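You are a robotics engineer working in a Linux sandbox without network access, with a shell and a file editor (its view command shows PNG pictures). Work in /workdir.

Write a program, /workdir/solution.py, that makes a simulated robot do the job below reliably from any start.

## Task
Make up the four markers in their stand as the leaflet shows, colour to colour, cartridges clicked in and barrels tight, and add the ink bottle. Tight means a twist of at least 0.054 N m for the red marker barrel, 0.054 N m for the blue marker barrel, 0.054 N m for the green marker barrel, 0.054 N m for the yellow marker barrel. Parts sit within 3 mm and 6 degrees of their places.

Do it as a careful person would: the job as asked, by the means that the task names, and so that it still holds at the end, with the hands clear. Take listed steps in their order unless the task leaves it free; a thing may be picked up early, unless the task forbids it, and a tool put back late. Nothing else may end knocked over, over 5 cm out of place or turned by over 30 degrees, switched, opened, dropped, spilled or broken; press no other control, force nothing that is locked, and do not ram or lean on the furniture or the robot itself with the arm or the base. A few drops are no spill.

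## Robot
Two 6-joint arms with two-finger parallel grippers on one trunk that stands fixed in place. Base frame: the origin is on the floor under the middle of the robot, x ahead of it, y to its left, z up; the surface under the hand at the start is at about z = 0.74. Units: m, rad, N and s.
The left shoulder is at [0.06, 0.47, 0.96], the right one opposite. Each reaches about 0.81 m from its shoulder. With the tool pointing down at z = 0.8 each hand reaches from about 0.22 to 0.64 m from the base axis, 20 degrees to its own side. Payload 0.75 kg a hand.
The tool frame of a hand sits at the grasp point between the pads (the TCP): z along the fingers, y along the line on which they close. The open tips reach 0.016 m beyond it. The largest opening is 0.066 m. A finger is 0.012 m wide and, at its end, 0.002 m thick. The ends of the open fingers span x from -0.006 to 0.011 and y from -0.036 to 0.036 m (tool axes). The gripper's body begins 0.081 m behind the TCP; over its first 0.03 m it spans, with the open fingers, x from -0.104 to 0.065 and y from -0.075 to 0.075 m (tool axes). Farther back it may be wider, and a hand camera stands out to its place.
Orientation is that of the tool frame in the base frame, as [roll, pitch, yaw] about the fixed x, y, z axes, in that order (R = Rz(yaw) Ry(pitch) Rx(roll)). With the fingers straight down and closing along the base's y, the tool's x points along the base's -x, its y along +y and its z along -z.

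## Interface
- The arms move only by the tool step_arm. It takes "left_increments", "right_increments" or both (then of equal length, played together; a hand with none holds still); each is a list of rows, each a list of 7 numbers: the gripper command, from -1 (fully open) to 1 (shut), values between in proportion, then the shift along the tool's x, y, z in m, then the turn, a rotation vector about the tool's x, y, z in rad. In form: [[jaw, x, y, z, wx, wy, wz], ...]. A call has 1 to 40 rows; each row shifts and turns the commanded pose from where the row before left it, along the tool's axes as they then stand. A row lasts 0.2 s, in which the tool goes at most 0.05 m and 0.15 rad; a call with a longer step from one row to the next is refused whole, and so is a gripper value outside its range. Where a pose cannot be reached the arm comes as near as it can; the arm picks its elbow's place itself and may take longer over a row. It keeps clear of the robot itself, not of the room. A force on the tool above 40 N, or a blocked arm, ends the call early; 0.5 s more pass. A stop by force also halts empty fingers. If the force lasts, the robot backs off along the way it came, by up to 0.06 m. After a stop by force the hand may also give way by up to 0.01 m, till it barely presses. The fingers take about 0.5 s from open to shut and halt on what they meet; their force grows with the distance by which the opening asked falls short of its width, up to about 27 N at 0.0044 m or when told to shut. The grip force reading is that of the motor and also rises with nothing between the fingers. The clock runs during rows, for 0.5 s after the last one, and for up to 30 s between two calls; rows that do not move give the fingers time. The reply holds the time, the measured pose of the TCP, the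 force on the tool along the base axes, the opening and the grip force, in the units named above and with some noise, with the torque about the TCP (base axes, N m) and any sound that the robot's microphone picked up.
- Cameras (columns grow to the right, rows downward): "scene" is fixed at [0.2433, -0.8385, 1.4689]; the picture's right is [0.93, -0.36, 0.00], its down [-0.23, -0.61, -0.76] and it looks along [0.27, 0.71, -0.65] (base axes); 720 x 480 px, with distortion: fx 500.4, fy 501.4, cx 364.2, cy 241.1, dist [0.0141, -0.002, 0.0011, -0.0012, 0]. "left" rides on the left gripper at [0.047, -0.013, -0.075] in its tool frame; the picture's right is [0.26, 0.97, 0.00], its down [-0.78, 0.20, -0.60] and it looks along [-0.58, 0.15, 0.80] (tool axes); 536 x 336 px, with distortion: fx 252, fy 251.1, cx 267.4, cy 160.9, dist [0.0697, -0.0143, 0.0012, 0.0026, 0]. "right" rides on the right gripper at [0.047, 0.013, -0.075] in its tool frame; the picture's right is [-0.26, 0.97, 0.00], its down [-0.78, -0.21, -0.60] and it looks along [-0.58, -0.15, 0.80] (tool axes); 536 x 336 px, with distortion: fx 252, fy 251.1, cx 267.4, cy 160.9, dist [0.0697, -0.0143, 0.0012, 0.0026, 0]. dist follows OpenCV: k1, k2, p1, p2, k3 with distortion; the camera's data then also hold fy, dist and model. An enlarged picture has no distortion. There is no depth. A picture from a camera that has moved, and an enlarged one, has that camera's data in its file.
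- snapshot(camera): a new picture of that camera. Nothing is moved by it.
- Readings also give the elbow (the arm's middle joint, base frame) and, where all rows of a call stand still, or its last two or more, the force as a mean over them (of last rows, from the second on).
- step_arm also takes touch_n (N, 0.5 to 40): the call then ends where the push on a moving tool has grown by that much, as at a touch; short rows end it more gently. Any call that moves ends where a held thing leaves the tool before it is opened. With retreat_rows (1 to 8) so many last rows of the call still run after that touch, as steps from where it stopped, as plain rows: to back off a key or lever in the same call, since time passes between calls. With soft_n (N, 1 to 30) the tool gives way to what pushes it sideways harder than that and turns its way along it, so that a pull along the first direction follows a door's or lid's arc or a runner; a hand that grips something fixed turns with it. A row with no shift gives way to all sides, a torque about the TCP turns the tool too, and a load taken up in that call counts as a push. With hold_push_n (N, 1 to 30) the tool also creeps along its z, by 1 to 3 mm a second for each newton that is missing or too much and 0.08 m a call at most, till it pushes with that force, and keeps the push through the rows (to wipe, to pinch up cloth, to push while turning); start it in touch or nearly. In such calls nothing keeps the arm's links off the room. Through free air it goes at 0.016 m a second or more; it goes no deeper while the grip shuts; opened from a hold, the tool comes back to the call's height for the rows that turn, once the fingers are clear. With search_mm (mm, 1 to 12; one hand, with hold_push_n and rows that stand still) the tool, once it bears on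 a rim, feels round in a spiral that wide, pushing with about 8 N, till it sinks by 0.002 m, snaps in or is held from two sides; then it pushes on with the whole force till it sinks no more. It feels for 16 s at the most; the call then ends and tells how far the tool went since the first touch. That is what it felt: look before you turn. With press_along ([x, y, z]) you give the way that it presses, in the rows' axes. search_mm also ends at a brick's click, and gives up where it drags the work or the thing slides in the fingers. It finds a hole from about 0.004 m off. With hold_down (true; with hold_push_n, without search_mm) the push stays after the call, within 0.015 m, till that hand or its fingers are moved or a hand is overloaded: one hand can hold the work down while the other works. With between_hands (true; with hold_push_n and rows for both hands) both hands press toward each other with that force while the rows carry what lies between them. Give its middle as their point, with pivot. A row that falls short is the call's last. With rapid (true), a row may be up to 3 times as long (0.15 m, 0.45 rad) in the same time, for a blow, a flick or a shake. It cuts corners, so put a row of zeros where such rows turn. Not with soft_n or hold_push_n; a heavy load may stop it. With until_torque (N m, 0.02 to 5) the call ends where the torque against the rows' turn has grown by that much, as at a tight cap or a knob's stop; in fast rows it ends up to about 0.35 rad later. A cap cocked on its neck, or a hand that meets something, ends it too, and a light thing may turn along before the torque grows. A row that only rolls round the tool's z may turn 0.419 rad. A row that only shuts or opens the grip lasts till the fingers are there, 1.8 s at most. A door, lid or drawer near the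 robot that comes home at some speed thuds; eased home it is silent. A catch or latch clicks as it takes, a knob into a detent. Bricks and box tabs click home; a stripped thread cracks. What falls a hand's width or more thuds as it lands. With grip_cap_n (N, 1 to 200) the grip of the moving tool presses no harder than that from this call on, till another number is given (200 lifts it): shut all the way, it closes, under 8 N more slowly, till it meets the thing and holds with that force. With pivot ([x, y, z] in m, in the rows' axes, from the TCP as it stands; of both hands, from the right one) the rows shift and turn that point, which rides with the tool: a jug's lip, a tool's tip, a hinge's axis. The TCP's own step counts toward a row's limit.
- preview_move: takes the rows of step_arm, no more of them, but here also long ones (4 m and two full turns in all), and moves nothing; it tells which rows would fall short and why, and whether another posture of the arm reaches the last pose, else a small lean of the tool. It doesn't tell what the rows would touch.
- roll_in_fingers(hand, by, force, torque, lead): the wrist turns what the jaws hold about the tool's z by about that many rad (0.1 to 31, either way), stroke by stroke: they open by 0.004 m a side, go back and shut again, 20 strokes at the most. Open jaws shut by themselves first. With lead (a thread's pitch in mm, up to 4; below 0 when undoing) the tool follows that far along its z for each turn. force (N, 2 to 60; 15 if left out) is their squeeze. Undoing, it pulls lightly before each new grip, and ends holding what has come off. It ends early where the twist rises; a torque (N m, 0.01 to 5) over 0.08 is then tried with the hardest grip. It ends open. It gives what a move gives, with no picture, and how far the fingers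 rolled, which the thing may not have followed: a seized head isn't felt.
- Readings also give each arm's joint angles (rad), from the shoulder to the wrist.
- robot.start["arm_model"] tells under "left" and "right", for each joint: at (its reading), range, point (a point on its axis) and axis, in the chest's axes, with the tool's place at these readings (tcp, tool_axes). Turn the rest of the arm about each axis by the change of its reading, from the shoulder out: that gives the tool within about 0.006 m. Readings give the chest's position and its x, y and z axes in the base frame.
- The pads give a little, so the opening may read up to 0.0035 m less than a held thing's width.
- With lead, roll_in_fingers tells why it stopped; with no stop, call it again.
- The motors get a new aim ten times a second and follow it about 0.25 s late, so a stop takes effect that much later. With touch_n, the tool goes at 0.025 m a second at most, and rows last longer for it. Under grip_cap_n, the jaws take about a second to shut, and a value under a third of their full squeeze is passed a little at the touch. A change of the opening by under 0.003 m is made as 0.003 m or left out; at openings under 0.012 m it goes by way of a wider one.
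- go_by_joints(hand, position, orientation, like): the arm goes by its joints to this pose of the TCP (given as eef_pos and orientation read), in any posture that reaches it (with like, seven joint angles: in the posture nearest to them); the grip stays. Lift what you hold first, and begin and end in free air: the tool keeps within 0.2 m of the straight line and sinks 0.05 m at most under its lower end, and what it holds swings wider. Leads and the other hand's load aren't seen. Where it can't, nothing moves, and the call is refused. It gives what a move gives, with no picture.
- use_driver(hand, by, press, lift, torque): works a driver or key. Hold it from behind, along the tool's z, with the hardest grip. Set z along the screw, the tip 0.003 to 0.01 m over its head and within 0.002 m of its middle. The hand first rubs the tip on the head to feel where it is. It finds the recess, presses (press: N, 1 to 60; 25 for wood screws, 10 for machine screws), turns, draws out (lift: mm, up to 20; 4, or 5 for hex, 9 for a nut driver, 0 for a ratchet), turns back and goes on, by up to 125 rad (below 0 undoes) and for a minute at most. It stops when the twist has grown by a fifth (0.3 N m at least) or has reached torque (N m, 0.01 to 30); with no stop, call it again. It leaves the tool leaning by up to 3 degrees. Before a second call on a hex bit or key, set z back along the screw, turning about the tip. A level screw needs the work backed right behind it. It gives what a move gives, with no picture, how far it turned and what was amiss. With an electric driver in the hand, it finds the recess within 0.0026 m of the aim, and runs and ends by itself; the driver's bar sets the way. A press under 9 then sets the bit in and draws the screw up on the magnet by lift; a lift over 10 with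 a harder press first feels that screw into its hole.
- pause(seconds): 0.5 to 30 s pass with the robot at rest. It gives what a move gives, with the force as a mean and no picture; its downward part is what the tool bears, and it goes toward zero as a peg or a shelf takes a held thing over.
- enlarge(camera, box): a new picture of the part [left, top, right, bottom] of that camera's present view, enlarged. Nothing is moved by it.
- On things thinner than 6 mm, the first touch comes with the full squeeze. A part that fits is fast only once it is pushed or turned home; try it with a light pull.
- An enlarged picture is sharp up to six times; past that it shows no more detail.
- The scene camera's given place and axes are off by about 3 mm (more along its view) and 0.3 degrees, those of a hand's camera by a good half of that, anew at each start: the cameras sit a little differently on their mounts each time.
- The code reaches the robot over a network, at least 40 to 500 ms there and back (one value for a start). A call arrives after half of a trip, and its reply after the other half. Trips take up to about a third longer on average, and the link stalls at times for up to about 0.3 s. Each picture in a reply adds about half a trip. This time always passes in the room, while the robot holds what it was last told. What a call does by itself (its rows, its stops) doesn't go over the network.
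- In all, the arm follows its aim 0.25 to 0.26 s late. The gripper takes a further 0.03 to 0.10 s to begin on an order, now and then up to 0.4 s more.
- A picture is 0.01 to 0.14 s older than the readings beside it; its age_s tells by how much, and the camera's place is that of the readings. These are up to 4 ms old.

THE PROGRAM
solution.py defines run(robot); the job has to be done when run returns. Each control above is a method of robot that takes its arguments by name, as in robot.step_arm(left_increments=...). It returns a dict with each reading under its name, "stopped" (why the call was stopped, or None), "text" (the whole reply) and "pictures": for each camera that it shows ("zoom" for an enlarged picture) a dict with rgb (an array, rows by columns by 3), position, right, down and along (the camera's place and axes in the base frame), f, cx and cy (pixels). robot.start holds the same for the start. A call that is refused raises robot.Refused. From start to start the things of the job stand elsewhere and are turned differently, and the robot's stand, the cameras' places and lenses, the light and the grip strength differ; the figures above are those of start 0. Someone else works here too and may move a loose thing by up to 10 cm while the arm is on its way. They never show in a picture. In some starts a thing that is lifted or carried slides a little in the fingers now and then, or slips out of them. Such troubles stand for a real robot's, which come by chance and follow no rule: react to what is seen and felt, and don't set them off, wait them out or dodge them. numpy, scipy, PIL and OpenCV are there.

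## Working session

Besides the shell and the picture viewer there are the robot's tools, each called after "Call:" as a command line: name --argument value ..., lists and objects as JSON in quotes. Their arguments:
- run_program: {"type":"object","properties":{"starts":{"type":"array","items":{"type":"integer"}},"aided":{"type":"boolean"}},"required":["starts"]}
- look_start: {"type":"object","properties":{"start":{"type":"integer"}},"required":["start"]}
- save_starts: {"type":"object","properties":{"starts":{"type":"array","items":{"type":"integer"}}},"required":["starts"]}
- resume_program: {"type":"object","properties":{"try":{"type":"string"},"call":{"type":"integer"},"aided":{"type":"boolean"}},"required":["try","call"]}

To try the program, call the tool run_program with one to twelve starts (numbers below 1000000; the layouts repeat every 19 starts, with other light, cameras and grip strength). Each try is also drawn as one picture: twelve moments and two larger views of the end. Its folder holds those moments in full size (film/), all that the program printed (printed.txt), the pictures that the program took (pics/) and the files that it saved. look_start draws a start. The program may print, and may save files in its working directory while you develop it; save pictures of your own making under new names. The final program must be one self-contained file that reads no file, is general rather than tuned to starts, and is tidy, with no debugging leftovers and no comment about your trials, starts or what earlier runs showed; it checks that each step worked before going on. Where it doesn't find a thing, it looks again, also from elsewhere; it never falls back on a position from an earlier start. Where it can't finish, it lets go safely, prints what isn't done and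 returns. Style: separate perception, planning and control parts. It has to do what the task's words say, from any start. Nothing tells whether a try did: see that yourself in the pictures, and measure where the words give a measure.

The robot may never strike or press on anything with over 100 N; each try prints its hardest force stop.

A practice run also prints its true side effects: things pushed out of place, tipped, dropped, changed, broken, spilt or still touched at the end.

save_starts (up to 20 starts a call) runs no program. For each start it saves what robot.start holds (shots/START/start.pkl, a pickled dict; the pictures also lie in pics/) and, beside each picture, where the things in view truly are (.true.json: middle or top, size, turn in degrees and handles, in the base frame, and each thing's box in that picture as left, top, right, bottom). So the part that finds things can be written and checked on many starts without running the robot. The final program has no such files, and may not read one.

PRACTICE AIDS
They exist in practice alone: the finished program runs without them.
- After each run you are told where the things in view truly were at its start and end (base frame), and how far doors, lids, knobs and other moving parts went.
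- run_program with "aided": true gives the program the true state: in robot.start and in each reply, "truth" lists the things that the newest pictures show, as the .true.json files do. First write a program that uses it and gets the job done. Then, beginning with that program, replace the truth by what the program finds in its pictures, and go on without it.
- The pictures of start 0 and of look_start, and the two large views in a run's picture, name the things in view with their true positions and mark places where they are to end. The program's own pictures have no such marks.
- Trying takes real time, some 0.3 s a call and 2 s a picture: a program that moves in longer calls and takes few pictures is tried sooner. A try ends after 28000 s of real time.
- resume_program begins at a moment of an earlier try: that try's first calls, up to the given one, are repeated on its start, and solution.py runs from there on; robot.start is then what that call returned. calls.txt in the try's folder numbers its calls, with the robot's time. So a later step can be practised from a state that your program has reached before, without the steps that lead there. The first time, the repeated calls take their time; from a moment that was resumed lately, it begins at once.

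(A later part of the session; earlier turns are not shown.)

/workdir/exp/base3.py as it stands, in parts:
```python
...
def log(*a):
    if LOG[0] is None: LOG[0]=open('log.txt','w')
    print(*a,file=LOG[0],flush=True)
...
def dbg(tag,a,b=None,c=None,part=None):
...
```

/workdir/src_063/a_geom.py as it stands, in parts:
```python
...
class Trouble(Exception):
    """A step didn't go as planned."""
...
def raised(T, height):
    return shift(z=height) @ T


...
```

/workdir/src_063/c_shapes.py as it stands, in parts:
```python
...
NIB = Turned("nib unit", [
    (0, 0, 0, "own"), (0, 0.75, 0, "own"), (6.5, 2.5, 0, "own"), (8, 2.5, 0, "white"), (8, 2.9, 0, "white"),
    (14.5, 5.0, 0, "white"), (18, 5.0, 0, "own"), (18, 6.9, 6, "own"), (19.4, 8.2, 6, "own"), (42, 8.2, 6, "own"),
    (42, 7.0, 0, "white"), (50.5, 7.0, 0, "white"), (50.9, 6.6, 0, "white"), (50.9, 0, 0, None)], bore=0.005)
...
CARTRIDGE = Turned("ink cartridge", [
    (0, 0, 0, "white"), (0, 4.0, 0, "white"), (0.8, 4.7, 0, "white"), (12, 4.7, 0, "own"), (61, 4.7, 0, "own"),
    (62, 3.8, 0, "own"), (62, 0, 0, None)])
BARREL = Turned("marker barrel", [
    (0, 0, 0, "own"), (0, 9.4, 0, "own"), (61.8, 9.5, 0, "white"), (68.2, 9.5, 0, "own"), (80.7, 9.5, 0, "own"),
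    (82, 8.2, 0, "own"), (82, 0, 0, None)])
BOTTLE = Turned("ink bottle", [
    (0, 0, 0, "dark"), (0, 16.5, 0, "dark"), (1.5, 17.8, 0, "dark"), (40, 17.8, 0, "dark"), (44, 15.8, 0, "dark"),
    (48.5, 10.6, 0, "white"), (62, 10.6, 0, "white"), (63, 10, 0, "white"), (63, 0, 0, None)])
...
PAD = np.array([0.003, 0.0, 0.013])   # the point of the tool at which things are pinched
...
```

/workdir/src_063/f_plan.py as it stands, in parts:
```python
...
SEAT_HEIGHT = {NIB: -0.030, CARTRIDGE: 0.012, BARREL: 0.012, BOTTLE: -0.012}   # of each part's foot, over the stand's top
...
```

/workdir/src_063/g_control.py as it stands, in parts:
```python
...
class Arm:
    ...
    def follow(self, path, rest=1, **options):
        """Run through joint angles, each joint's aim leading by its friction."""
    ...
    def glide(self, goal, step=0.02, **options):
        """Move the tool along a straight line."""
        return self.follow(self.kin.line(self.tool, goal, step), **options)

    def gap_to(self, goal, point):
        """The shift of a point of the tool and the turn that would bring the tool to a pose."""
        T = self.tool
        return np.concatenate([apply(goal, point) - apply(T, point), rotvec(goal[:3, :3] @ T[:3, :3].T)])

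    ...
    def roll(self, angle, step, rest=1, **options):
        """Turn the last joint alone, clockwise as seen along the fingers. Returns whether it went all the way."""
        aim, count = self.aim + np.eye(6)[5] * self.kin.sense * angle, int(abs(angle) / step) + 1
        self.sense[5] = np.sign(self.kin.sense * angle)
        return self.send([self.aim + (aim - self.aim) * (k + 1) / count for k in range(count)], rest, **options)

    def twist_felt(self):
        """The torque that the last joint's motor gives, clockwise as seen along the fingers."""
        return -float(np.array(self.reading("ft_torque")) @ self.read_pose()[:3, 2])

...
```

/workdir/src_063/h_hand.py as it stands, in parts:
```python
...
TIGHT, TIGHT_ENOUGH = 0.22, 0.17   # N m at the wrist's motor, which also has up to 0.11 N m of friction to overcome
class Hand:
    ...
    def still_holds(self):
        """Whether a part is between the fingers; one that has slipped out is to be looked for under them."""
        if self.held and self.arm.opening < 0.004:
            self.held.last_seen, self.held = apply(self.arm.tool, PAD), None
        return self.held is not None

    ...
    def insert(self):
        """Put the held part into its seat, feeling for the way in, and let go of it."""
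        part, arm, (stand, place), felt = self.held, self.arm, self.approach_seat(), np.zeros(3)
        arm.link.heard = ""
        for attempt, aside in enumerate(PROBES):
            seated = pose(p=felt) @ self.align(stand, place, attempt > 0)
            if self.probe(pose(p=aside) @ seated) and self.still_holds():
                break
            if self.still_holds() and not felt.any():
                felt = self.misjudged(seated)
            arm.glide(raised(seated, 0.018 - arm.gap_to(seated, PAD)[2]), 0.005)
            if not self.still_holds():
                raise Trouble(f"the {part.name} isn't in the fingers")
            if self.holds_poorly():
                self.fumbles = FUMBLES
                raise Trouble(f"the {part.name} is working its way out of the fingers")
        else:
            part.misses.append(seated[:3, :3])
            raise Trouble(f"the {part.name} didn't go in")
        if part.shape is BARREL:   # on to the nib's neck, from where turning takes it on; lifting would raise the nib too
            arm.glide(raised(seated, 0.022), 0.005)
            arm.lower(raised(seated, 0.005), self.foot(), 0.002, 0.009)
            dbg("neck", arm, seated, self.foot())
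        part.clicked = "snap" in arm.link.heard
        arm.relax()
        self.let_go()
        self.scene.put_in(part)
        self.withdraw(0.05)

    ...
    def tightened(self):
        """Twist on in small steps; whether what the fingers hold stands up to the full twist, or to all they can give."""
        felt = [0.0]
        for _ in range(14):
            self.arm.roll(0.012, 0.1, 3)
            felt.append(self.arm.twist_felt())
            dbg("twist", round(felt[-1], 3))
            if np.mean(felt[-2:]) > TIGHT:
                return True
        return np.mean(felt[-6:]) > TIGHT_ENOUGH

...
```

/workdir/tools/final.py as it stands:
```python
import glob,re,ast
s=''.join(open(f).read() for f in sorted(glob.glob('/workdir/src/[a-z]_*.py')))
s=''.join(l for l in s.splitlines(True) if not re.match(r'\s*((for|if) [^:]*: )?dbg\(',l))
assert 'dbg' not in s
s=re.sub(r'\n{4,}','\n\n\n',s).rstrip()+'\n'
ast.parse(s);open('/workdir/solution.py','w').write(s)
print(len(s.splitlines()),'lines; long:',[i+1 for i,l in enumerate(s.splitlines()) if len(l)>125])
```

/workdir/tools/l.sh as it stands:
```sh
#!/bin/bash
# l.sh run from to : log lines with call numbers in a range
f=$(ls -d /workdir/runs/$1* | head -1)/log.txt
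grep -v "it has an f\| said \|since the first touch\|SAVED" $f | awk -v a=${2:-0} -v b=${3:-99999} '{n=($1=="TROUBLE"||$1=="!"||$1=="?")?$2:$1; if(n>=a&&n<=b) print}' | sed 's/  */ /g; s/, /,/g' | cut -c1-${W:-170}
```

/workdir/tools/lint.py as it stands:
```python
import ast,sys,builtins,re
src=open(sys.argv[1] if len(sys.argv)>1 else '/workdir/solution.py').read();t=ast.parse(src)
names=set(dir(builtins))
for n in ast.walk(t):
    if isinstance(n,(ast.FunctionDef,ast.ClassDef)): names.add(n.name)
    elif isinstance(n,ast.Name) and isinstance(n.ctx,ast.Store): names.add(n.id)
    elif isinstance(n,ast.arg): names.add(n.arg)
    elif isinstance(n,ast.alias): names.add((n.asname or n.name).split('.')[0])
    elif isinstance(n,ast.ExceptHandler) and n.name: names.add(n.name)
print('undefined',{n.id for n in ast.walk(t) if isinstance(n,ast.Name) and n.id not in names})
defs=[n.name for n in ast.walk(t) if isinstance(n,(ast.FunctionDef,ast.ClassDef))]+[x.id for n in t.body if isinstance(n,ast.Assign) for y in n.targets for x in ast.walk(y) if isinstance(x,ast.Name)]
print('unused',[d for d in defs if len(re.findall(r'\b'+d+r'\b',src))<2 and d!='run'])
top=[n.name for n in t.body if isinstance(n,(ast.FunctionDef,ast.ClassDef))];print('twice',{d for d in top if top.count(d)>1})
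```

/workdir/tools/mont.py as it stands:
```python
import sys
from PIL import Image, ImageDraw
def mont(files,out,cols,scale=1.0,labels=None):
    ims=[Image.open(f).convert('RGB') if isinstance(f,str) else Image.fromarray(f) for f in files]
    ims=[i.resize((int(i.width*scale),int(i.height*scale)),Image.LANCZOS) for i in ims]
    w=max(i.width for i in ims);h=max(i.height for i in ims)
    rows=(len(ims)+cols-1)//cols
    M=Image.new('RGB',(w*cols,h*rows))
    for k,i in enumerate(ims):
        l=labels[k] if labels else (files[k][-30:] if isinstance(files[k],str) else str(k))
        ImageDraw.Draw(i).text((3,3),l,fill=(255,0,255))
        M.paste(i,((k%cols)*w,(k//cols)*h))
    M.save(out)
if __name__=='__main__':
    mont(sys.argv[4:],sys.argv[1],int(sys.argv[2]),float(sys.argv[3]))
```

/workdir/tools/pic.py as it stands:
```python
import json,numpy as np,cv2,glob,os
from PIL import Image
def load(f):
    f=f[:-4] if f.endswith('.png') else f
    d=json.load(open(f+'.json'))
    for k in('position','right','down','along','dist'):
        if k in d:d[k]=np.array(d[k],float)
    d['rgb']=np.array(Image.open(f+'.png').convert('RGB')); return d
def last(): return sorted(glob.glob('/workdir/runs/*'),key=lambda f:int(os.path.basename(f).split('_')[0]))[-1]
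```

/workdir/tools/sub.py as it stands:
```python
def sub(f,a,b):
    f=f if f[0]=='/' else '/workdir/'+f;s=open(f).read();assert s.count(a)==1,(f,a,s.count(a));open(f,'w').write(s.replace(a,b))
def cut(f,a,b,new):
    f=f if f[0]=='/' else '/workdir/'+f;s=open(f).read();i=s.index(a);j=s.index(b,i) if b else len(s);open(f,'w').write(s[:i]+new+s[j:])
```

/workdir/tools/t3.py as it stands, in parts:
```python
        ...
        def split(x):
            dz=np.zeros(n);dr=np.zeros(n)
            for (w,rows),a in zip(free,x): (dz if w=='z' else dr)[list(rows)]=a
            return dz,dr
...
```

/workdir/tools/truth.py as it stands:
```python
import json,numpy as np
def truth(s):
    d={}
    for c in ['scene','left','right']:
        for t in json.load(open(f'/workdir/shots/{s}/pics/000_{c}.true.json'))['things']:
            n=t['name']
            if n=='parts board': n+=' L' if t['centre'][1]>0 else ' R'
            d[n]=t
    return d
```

View /workdir/runs/063_start91/film.png

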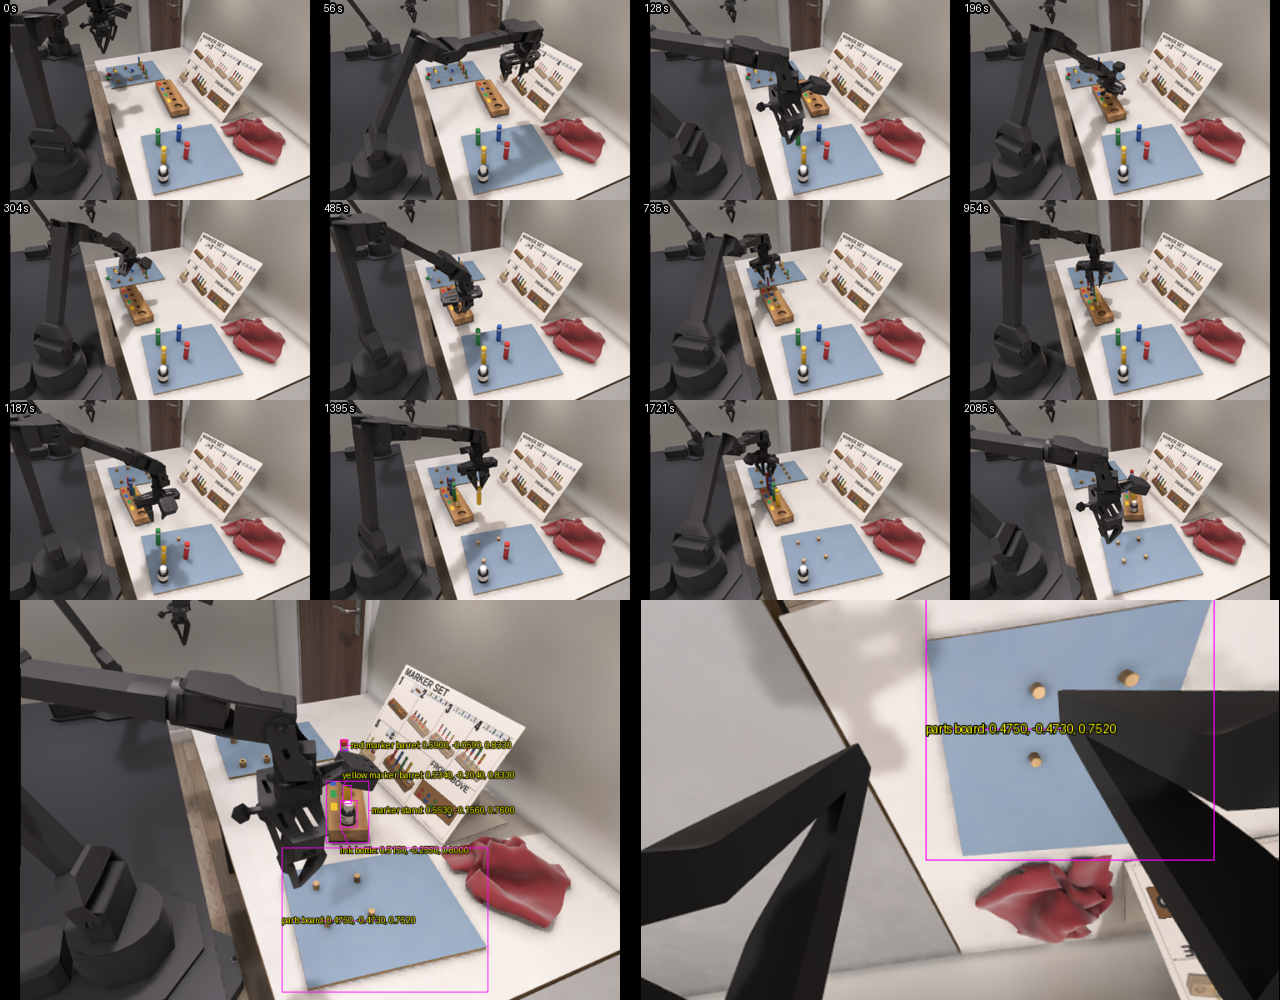

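```bash
cd /workdir; W=200 tools/l.sh 063_start90 300 360; echo; grep -n "stopped" runs/063_start98/log.txt | grep -v "torque grew" | cut -c1-220; ls runs/063_start91/film
```

```text
 307 take l [-0.3,0.6,-1.2] lag [-3,9,4,-5,-10,-4] w 0.0346
 308 shut l [0.4,0.0,-1.2] lag [-2,9,4,1,-7,-9] w 0.0175
 309 lifted l [1.6,-1.2,-0.3] lag [1,-18,16,-4,4,1] w 0.0175
 310 held v67 ([0.7,-1.5,-0.8,0.6,-0.2,0.8],0.81,115) 
 312 stand v68 ([-2.0,0.2,0.3,0.2,0.2,0.4],0.81,160) 
 314 held v69 ([-0.2,0.8,0.4,0.1,0.3,14.3],0.82,110) 
 316 stand v70 ([-0.3,0.9,0.6,-0.2,0.0,-0.3],0.98,122) 
 333 probe l [0.9,-1.3,7.4] lag [2,37,-3,3,-12,7] w 0.0163
 335 held v71 ([-0.9,-10.4,0.4,-9.3,3.4,17.0],0.42,54) 
TROUBLE 335 trouble Trouble("the red nib unit isn't held as it should be") ['advance','deliver','insert','align','check_held']
 ! 337 stopped in row 9 (left hand) the arm was blocked; the commanded pose is now the measured one
 ! 339 stopped in row 6 (left hand) the force on the tool passed its limit at 40 N (the readings are from after the stop); the commanded pose is now the measured one
TROUBLE 339 trouble Trouble('the left arm was stopped on its way') ['recover','park','go','swing']
 342 stand v72 ([-3.2,7.2,-2.3,0.1,0.1,0.3],0.15,21) 
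TROUBLE 342 trouble Trouble("the stand isn't where it was") ['advance','deliver','insert','approach_seat','stand_in']
 349 locate v73 ([66.8,67.5,1.3,-0.3,-0.6,-35.8],1.0,193) ('',array([ 0.4943,-0.0291,-0.5054]))
349 stroke R red [-0.079 -0.142 0. ] lean 20 to [ 0.4295 -0.11 0.1039]
 353 down r [-0.1,0.9,2.6] lag [-4,24,13,-8,-10,3] w 0.0

353:   ! 1015 stopped in row 4 (right hand) the force on the tool passed its limit at 40 N (the readings are from after the stop); the commanded pose is now the measured one
00_0s.png
01_56s.png
02_128s.png
03_196s.png
04_304s.png
05_485s.png
06_735s.png
07_954s.png
08_1187s.png
09_1395s.png
10_1721s.png
11_2085s.png
```

```bash
cd /workdir && cat tools/mm.py; RAW=1 python3 tools/mm.py 063_start90:69,70,71,72; sed -n 330,345p runs/063_start90/calls.txt; python3 - <<'E'
import pickle
f=open('/workdir/runs/063_start90/follow.pkl','rb')
import numpy as np
np.set_printoptions(precision=3,suppress=True)
while True:
    try: r=pickle.load(f)
    except EOFError: break
    if 310<r[0]<345: print(r[0],r[1],r[2],(r[3]-r[2]),r[6])
E
W=200 tools/l.sh 063_start98 1005 1030
```

```text
exec(open('/workdir/tools/dev.py').read())
ims=[]
for a in sys.argv[1:]:
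    r,ns=a.split(':')
    for n in ns.split(','):
        v=getview(glob.glob(f'/workdir/runs/{r}/view_{int(n):03d}_*.pkl')[0])
        K={k.kind:k for k in(NIB,CARTRIDGE,BARREL,BOTTLE)}.get(v.x.get('kind'));T=v.x.get('T')
        im=u8(v) if T is None or os.environ.get('RAW') else draw(v,(lambda e:K.outline(e,v.x['colour'])) if K else stand_outline,T)
        im=cv2.resize(im,(536,336),interpolation=cv2.INTER_AREA);cv2.putText(im,f'{r[4:]} {n} {v.tag}',(4,14),0,.5,(255,0,255),1);ims.append(im)
mont(ims,'v/a.png',min(3,len(ims)),float(os.environ.get('SC',.8)))
330 582.3 s step_arm
331 583.4 s step_arm
332 584.7 s step_arm
333 585.8 s step_arm
334 587.5 s step_arm
335 587.7 s enlarge
336 590.6 s step_arm
337 593.3 s step_arm
338 594.2 s go_by_joints
339 596.0 s step_arm
340 597.1 s go_by_joints
341 598.9 s step_arm
342 599.1 s snapshot
343 600.7 s step_arm
344 603.1 s step_arm
345 607.5 s step_arm
311 left [ 0.909  0.414  1.947  1.628  0.397 -1.819] [ 0.002 -0.007  0.003  0.002  0.001 -0.001] True
313 left [ 1.     0.754  1.403  1.108  0.384 -1.196] [ 0.003 -0.01  -0.017 -0.005  0.002  0.006] True
315 left [ 0.937  0.838  1.265  1.108  0.64  -1.385] [-0.002 -0.01  -0.014  0.004  0.005 -0.004] True
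334 left [ 0.935  0.868  1.286  1.144  0.625 -1.459] [-0.001 -0.069 -0.013 -0.002  0.014  0.032] True
337 left [ 0.929  0.85   1.279  1.002  0.686 -1.332] [0. 0. 0. 0. 0. 0.] False
339 left [ 0.712  0.726  1.415  0.843  0.816 -1.145] [0. 0. 0. 0. 0. 0.] False
341 left [ 0.777  0.506  1.768  1.3    0.689 -1.747] [ 0.005 -0.04   0.007  0.02  -0.007 -0.016] True
344 left [ 0.776  0.39   1.728  1.112  0.761 -1.515] [ 0.001 -0.039 -0.019  0.001  0.001  0.007] True
 1007 stand v151 ([0.7,0.6,0.3,0.2,0.2,0.1],0.99,236) 
 1008 seat v152 ([-0.3,0.3,-0.1,-0.4,-0.6,0.0],0.88,61) 
1008 done ink bottle 1774.7 cpu 102
1008 stroke R side [-0.16 0. -0.02] [0.044 0.024 0. ] lean 30 to [ 0.4669 -0.0869 0.5117]
 1012 down r [-0.1,-0.8,-0.3] lag [3,19,5,-3,-1,2] w 0.0
 ! 1015 stopped in row 4 (right hand) the force on the tool passed its limit at 40 N (the readings are from after the stop); the commanded pose is now the measured one
 1015 drag r [-44.6,-25.2,0.2] lag [-1,20,3,-2,1,-1] w 0.0
 1015 force [ 1.0972 1.3375 -0. ] 
 1022 locate v153 ([-47.9,-0.0,0.4,0.7,-0.0,-0.1],0.96,343) ('',array([ 0.4251,-0.1103,0.5104]))
1022 stroke R side [ 0.04 -0.07 -0.02] [-0.019 0.06 0. ] lean 30 to [ 0.3958 -0.0641 0.6521]
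 1026 down r [-1.0,-0.1,-1.0] lag [4,22,4,-2,-4,3] w 0.0
```

View /workdir/v/a.png

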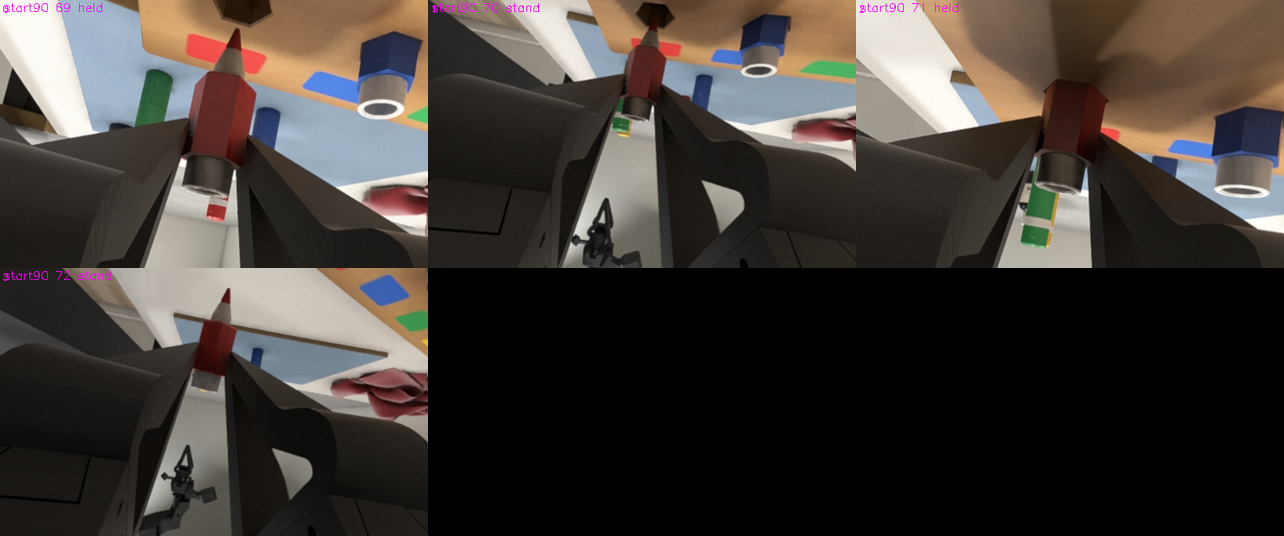

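```bash
cd /workdir && W=170 tools/l.sh 063_start91 1108 1150; echo; W=170 tools/l.sh 063_start93 985 1030; echo; W=170 tools/l.sh 063_start92 985 1030; echo;  W=170 tools/l.sh 063_start97 140 260
```

```text
 1110 locate v153 ([2.8,-0.0,0.1,0.7,0.2,-1.1],0.99,307) ('',array([ 0.5622,-0.1625,-1.9422]))
 1113 inspect v154 ([-0.3,-0.5,-2.8,0.4,0.2,-0.0],0.87,103) 
1113 pick ink bottle R merit 2.64 tilt 0 open 37 1983.5
 1123 take r [-0.1,0.1,-0.3] lag [-1,16,10,0,-5,0] w 0.038
 1124 shut r [-0.3,0.2,-0.5] lag [-1,16,9,1,-4,0] w 0.0196
 ! 1125 stopped in row 8 (right hand) the held thing left the tool; the commanded pose is now the measured one
 1125 lifted r [1.7,-0.4,2.1] lag [1,15,7,-1,1,2] w 0.0
TROUBLE 1125 trouble Trouble("the ink bottle isn't in the fingers") ['advance','fetch','check_held']
 1132 locate v155 ([-0.1,-0.4,0.5,2.2,-0.1,0.0],1.0,348) ('',array([ 0.5618,-0.1622,-1.9415]))
 1136 board [ 0.4807 -0.4773 -0.1425] [ 0.4804 -0.4782 -0.1461]
 1140 stock ink bottle 0.61 [ 0.347 -0.545 0.777] up None
 1143 inspect v158 ([1.4,0.1,0.2,0.4,0.1,-0.0],0.86,101) 
1143 pick ink bottle R merit 2.64 tilt 0 open 37 2027.7

 985 screwed 3 True
 989 stand v147 ([-0.2,-0.1,-0.0,0.2,0.3,-0.0],0.99,198) 
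 990 seat v148 ([-0.1,0.3,-0.9,-0.4,0.5,0.0],0.78,100) 
990 done yellow marker barrel 1710.5 cpu 90
 993 inspect v149 ([0.2,-1.1,-3.7,0.2,0.1,-0.0],0.89,107) 
993 pick ink bottle R merit 2.58 tilt 10 open 37 1721.8
 1003 take r [0.8,0.8,0.1] lag [1,24,4,-1,-1,-2] w 0.0369
 1004 shut r [0.6,0.7,-0.2] lag [1,22,4,0,-2,-2] w 0.0195
 ! 1005 stopped in row 6 (right hand) the held thing left the tool; the commanded pose is now the measured one
 1005 lifted r [-0.6,0.2,-8.0] lag [1,23,8,-1,-3,2] w 0.0
TROUBLE 1005 trouble Trouble("the ink bottle isn't in the fingers") ['advance','fetch','check_held']
 1012 locate v150 ([-0.1,-0.0,0.9,1.6,0.0,-0.0],0.95,320) ('',array([ 0.4172,-0.1012,-0.0252]))
 1016 board [ 0.5215 -0.2804 0.021 ] [ 0.5224 -0.2759 0.0307]
 1020 stock ink bottle 0.54 [ 0.441 -0.252 0.778] up None
 1023 inspect v153 ([-1.2,-0.6,-1.3,0.5,-0.1,-0.0],0.9,109) 
1023 pick ink bottle R merit 2.58 tilt 10 open 37 1765.1

 985 twist -0.02 
 986 twist 0.045 
 987 twist 0.036 
 988 twist 0.123 
 989 twist 0.049 
 990 twist 0.066 
 991 twist 0.115 
 992 twist 0.077 
 993 twist 0.181 
 994 twist 0.141 
 995 twist 0.095 
 996 twist 0.16 
 997 twist 0.143 
 998 twist 0.144 
 ! 999 stopped in row 12 (right hand) the held thing left the tool; the commanded pose is now the measured one
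 999 rolled r [-3.2,2.2,-1.1] lag [0,25,10,0,-2,1] w 0.0
 999 twist 0.02 
 1000 twist -0.01 
 1001 twist -0.005 
 1002 twist 0.011 
 1003 twist 0.027 
 1004 twist 0.002 
 1005 twist 0.079 
 1006 twist -0.014 
 1007 twist 0.014 
 1008 twist 0.003 
 1009 twist 0.003 
 1010 twist 0.035 
 1011 twist 0.014 
 1012 twist -0.016 
 1013 twist 0.023 
TROUBLE 1013 trouble Trouble('the green marker barrel slipped from the fingers') ['advance','fasten','screw_on']
 1020 locate v145 ([0.8,0.5,0.7,0.4,0.3,-0.0],0.99,322) ('',array([ 0.404 ,-0.0911,0.7638]))
 1024 stand v146 ([-0.6,-0.4,-1.2,0.1,-0.4,0.0],1.0,181) 
 1030 above r [0.1,-1.0,-4.7] lag [2,12,5,2,2,2] w 0.031

 140 held v41 ([0.2,-0.2,0.1,-0.2,-0.4,0.2],0.8,102) 
 142 stand v42 ([0.5,0.5,0.8,0.0,-0.0,-0.1],1.0,107) 
 154 probe r [0.3,-0.2,10.1] lag [4,37,12,-5,-34,-11] w 0.0153
 156 held v43 ([0.4,-0.2,0.1,-0.3,-0.5,-0.2],0.79,101) 
 158 stand v44 ([0.4,0.6,0.4,0.0,0.0,-0.1],1.0,102) 
 169 probe r [1.0,1.1,11.3] lag [-1,36,14,0,-8,-10] w 0.0153
 171 held v45 ([0.1,0.1,-0.1,0.1,-0.2,-0.3],0.78,99) 
 173 stand v46 ([0.4,0.5,0.4,0.0,-0.0,-0.1],0.99,105) 
 185 probe r [0.2,0.2,11.1] lag [2,43,13,-2,-30,-14] w 0.0153
 187 held v47 ([0.1,-0.0,0.0,-0.0,-0.1,0.1],0.77,98) 
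 189 stand v48 ([0.3,0.6,0.3,0.0,-0.0,-0.1],1.0,103) 
 199 probe r [0.6,1.1,11.2] lag [0,38,19,-5,-20,-8] w 0.0153
 201 held v49 ([-0.0,0.1,-0.0,0.1,-0.0,-0.1],0.76,96) 
 203 stand v50 ([0.2,0.7,0.6,0.1,-0.0,-0.1],1.0,102) 
 214 probe r [0.8,0.4,10.9] lag [3,40,11,-3,-15,-5] w 0.0153
 216 held v51 ([0.6,-0.3,0.2,-0.4,-0.8,0.1],0.77,96) 
 218 stand v52 ([0.3,0.7,0.7,0.1,0.0,-0.1],1.0,109) 
 230 probe r [0.7,1.2,10.8] lag [2,39,13,-5,-13,-9] w 0.0153
 232 held v53 ([-0.0,0.1,-0.0,0.1,-0.0,-0.1],0.76,94) 
 234 stand v54 ([0.2,0.7,0.5,0.1,-0.0,-0.1],1.0,103) 
 245 probe r [0.1,0.4,10.4] lag [-3,35,18,-3,-35,-12] w 0.0153
TROUBLE 246 trouble Trouble("the blue nib unit didn't go in") ['advance','deliver','insert']
 251 locate v55 ([0.3,-0.0,1.8,0.9,-0.3,-0.0],0.99,248) ('',array([ 0.4337,-0.0713,-0.7233]))
 253 stand v56 ([0.3,0.9,-0.2,0.0,0.3,-0.1],0.97,252) 
 255 held v57 ([-0.0,0.0,0.0,0.2,-0.0,0.5],0.76,97) 
 257 stand v58 ([-0.1,-0.3,0.4,0.0,0.0,-0.0],0.97,195) 
```

```bash
cd /workdir && W=150 tools/l.sh 063_start92 945 985; W=150 tools/l.sh 063_start92 1030 1060; cat tools/t38.py
```

```text
 946 stand v142 ([0.2,0.3,-0.8,0.1,-0.5,0.0],0.99,142) 
 947 seat v143 ([0.3,-0.4,4.1,-0.4,0.2,0.0],0.81,121) 
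 950 stand v144 ([-0.3,-0.3,-1.1,0.1,-0.4,0.0],1.0,181) 
 955 above r [-0.4,-0.7,-1.3] lag [-2,21,0,2,1,-6] w 0.0307
 959 rolled r [-1.2,-1.5,-3.2] lag [-1,23,7,-4,0,4] w 0.018
 959 twist 0.003 
 969 rolled r [-1.6,-1.0,-2.4] lag [-4,22,7,1,1,1] w 0.0177
 969 twist 0.012 
 977 rolled r [-1.2,-1.1,-2.5] lag [-3,23,5,2,-2,-6] w 0.0177
 977 twist 0.063 
 ! 984 stopped in row 31 (right hand) the torque grew by the amount asked; the commanded pose is now the measured one
 984 rolled r [-0.7,1.5,-1.6] lag [0,25,10,0,-2,1] w 0.0177
 984 twist -0.047 
 985 twist -0.02 
 1030 above r [0.1,-1.0,-4.7] lag [2,12,5,2,2,2] w 0.031
 ! 1033 stopped in row 3 (right hand) the torque grew by the amount asked; the commanded pose is now the measured one
 1033 rolled r [-1.2,-0.4,-4.8] lag [0,26,7,0,-1,1] w 0.018
 1033 twist -0.01 
 1034 twist 0.062 
 1035 twist 0.153 
 1036 twist 0.091 
 1037 twist 0.2 
 1038 twist 0.191 
 1039 twist 0.14 
 1040 twist 0.194 
 1041 twist 0.158 
 1042 twist 0.214 
 1043 twist 0.128 
 1044 twist 0.172 
 1045 twist 0.184 
 1046 twist 0.152 
 1047 twist 0.203 
 1050 screwed 0 True
 1054 stand v147 ([0.2,-0.5,-0.7,-0.1,-0.3,0.0],0.98,214) 
 1055 seat v148 ([-0.7,0.6,-0.6,0.3,-0.1,0.0],0.83,125) 
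1055 done green marker barrel 2111.4 cpu 98
 1059 inspect v149 ([2.9,0.2,-1.5,-0.4,-0.2,0.0],0.88,132) 
1059 pick yellow marker barrel R merit 2.58 tilt 10 open 35 2125.5
import glob,re,sys,numpy as np
rows=[]
for f in sorted(glob.glob('/workdir/runs/05[1378]_*/log.txt')):
    L=open(f).read().splitlines();cur=None
    for i,l in enumerate(L):
        w=l.split()
        if len(w)<2: continue
        if w[1]=='above': cur=dict(run=[],tw=[],z=[],f=f.split('/')[3],n=w[0])
        if cur is None: continue
        if w[1]=='rolled': cur['z'].append(eval(l[l.index('['):l.index(']')+1]));cur['tw']=[];cur['first']=True
        if w[1]=='twist':
            if cur['first']: cur['run'].append(float(w[2]));cur['first']=False
            else: cur['tw'].append(float(w[2]))
        if w[1]=='seat' and cur['z']:
            cur['seat']=l[l.index('('):];rows.append(cur);cur=None
print(len(rows))
n=[len(r['tw']) for r in rows];print(np.bincount(n))
print('running',np.percentile([np.mean(r['run'][:-1]) for r in rows if len(r['run'])>1],[0,10,50,90,100]))
print('rise',np.percentile([r['z'][-1][2]-r['z'][-2][2] for r in rows if len(r['z'])>1],[0,10,50,90,100]))
for r in rows:
    if len(r['tw'])>=12: print(r['f'],r['n'],r['run'],r['z'][-2:],[round(100*x) for x in r['tw']],r['seat'][:50])
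M=np.array([r['tw']+[np.nan]*(14-len(r['tw'])) for r in rows]);print(np.nanmean(M,0).round(3))
```

```bash
cd /workdir && python3 - <<'E'
exec(open('/workdir/tools/sub.py').read())
sub('src/h_hand.py','''        for _ in range(14):
            self.arm.roll(0.012, 0.1, 3)
            felt.append(self.arm.twist_felt())
            dbg("twist", round(felt[-1], 3))
            if np.mean(felt[-2:]) > TIGHT:
                return True
        return''','''        while len(felt) < (25 if 0.1 < np.mean(felt[-6:]) < TIGHT_ENOUGH else 15):
            self.arm.roll(0.012, 0.1, 3)
            felt.append(self.arm.twist_felt())
            dbg("twist", round(felt[-1], 3))
            if np.mean(felt[-2:]) > TIGHT:
                return True
        return''')
sub('src/h_hand.py','''            arm.glide(raised(seated, 0.018 - arm.gap_to(seated, PAD)[2]), 0.005)
            if not self.still_holds():
                raise Trouble(f"the {part.name} isn't in the fingers")
''','''            clear = raised(seated, 0.018 - arm.gap_to(seated, PAD)[2])
            arm.glide(clear, 0.005)
            if not self.still_holds():
                raise Trouble(f"the {part.name} isn't in the fingers")
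            if arm.gap_to(clear, PAD)[2] > 0.011:
                break   # it is wedged in its seat, and can only go home once it is let go
''')
E
python3 - <<'E'
# how far the hand is short of its goal after the lifts between probes, from the logged joints
import glob,pickle,numpy as np
np.set_printoptions(precision=3,suppress=True)
out=[]
for d in sorted(glob.glob('/workdir/runs/0[56][138]_*')):
    try: L=open(d+'/log.txt').read().splitlines();f=open(d+'/follow.pkl','rb')
    except Exception: continue
    R={}
    while True:
        try: r=pickle.load(f);R[r[0]]=r
        except EOFError: break
    for i,l in enumerate(L[:-1]):
        w=l.split()
        if len(w)>1 and w[1]=='probe' and L[i+1].split()[1]=='held' and int(w[0])+1 in R:
            r=R[int(w[0])+1]
            if len(r)>8: out.append((np.abs((r[3]-r[2]-r[8])[1:3]).max(),d[-11:],r[0],r[3]-r[2]-r[8]))
out.sort(key=lambda x:-x[0]);print(len(out))
for o in out[:8]: print(o)
E
```

```text
232
(np.float64(0.03618983438508812), '053_start87', 968, array([ 0.009, -0.011,  0.036, -0.006, -0.018,  0.007]))
(np.float64(0.027373078873915314), '058_start80', 871, array([-0.   ,  0.007, -0.027, -0.011,  0.018,  0.003]))
(np.float64(0.02442671830269857), '053_start87', 666, array([ 0.001, -0.013,  0.024, -0.004, -0.02 , -0.006]))
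(np.float64(0.024012381897381606), '063_start97', 139, array([-0.001, -0.012,  0.024,  0.007, -0.014, -0.009]))
(np.float64(0.02342049965759803), '053_start87', 921, array([-0.   , -0.014,  0.023, -0.001, -0.014, -0.002]))
(np.float64(0.02250689545330502), '058_start80', 861, array([-0.002,  0.007, -0.023,  0.003,  0.016, -0.008]))
(np.float64(0.022260815987759686), '058_start81', 612, array([ 0.001, -0.013,  0.022,  0.   , -0.014,  0.002]))
(np.float64(0.0208999579703513), '053_start87', 696, array([ 0.006,  0.011, -0.021, -0.002,  0.018, -0.003]))
```

```bash
cd /workdir && cat > tools/t46.py <<'E'
exec(open('/workdir/tools/dev.py').read())
out=[]
for d in sorted(glob.glob('/workdir/runs/0[56][138]_*')):
    try: L=open(d+'/log.txt').read().splitlines()
    except Exception: continue
    for i,l in enumerate(L[:-1]):
        w=l.split()
        if len(w)>1 and w[1]=='probe' and L[i+1].split()[1]=='held':
            n=int(L[i+1].split()[2][1:]);hp=eval(l[l.index('['):l.index(']')+1])[2]
            a=glob.glob(f'{d}/view_{n:03d}_held.pkl');b=glob.glob(f'{d}/view_{n-1:03d}_stand.pkl')
            if not(a and b): continue
            x=pickle.load(open(a[0],'rb'))[2];s=pickle.load(open(b[0],'rb'))[2]
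            K={k.kind:k for k in(NIB,CARTRIDGE,BARREL,BOTTLE)}[x['kind']]
            out.append((round((x['prior'][2,3]-s['T'][2,3]-SEAT_HEIGHT[K])*1000-hp,1),hp,d[-11:],w[0],x['kind']))
out.sort();print(len(out),np.percentile([o[0] for o in out],[1,5,50,95]))
for o in out[:12]: print(o)
E
python3 tools/t46.py
```

```text
232 [12.817 14.755 17.5   20.545]
(np.float64(0.3), 7.4, '063_start90', '333', 'nib unit')
(np.float64(12.3), 11.4, '058_start89', '1280', 'ink bottle')
(np.float64(12.6), 12.2, '058_start81', '437', 'nib unit')
(np.float64(13.3), 11.8, '053_start63', '346', 'nib unit')
(np.float64(13.3), 12.0, '058_start89', '1305', 'ink bottle')
(np.float64(13.8), 8.8, '058_start77', '1677', 'ink bottle')
(np.float64(13.9), 10.5, '058_start89', '1293', 'ink bottle')
(np.float64(14.2), 8.7, '058_start77', '1691', 'ink bottle')
(np.float64(14.3), 7.1, '058_start80', '904', 'ink cartridge')
(np.float64(14.4), 11.3, '058_start77', '200', 'nib unit')
(np.float64(14.6), 10.2, '051_start52', '331', 'nib unit')
(np.float64(14.7), 5.9, '058_start80', '870', 'ink cartridge')
```

```bash
cd /workdir && rm -rf src_064 && cp -r src src_064 && python3 tools/final.py && python3 tools/lint.py; wc solution.py; grep -n "dbg\|pickle\|open(" solution.py | head; sed -n 1,60p solution.py
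```

```text
3019 lines; long: []
undefined set()
unused []
twice set()
  3019  18880 151045 solution.py
"""Makes up four markers in their stand and adds the ink bottle.

Perception fits outline models of the stand, the boards and the parts to the pictures; the stand also serves to
calibrate both arms. Planning chooses grasps, hand-overs, routes and the strokes that slide the stand into reach and
back. Control makes up for the joints' friction and feels each part into its seat. The job, at the end of the file,
fits nibs, cartridges, barrels and bottle in that order, checks every step and tries again after a setback.
"""

import contextlib
import copy
import itertools
import math

import cv2
import numpy as np
from scipy import ndimage
from scipy.optimize import least_squares
from scipy.spatial import cKDTree
from scipy.spatial.transform import Rotation

# ======================================================================
# Geometry
# ======================================================================

EX, EY, EZ = np.eye(3)
DOWN = np.diag([-1.0, 1.0, -1.0])


class Trouble(Exception):
    """A step didn't go as planned."""


def unit(v):
    v = np.asarray(v, float)
    return v / (np.linalg.norm(v, axis=-1, keepdims=True) + 1e-12)


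def norm(v):
    return float(np.linalg.norm(v))


def wrap(angle, period=2 * math.pi):
    return (angle + period / 2) % period - period / 2


def rot(rotvec):
    return cv2.Rodrigues(np.asarray(rotvec, float).reshape(3, 1))[0]


def rotvec(R):
    return Rotation.from_matrix(R).as_rotvec()


def pose(R=None, p=None):
    T = np.eye(4)
    if R is not None:
        T[:3, :3] = R
    if p is not None:
        T[:3, 3] = p
    return T
```

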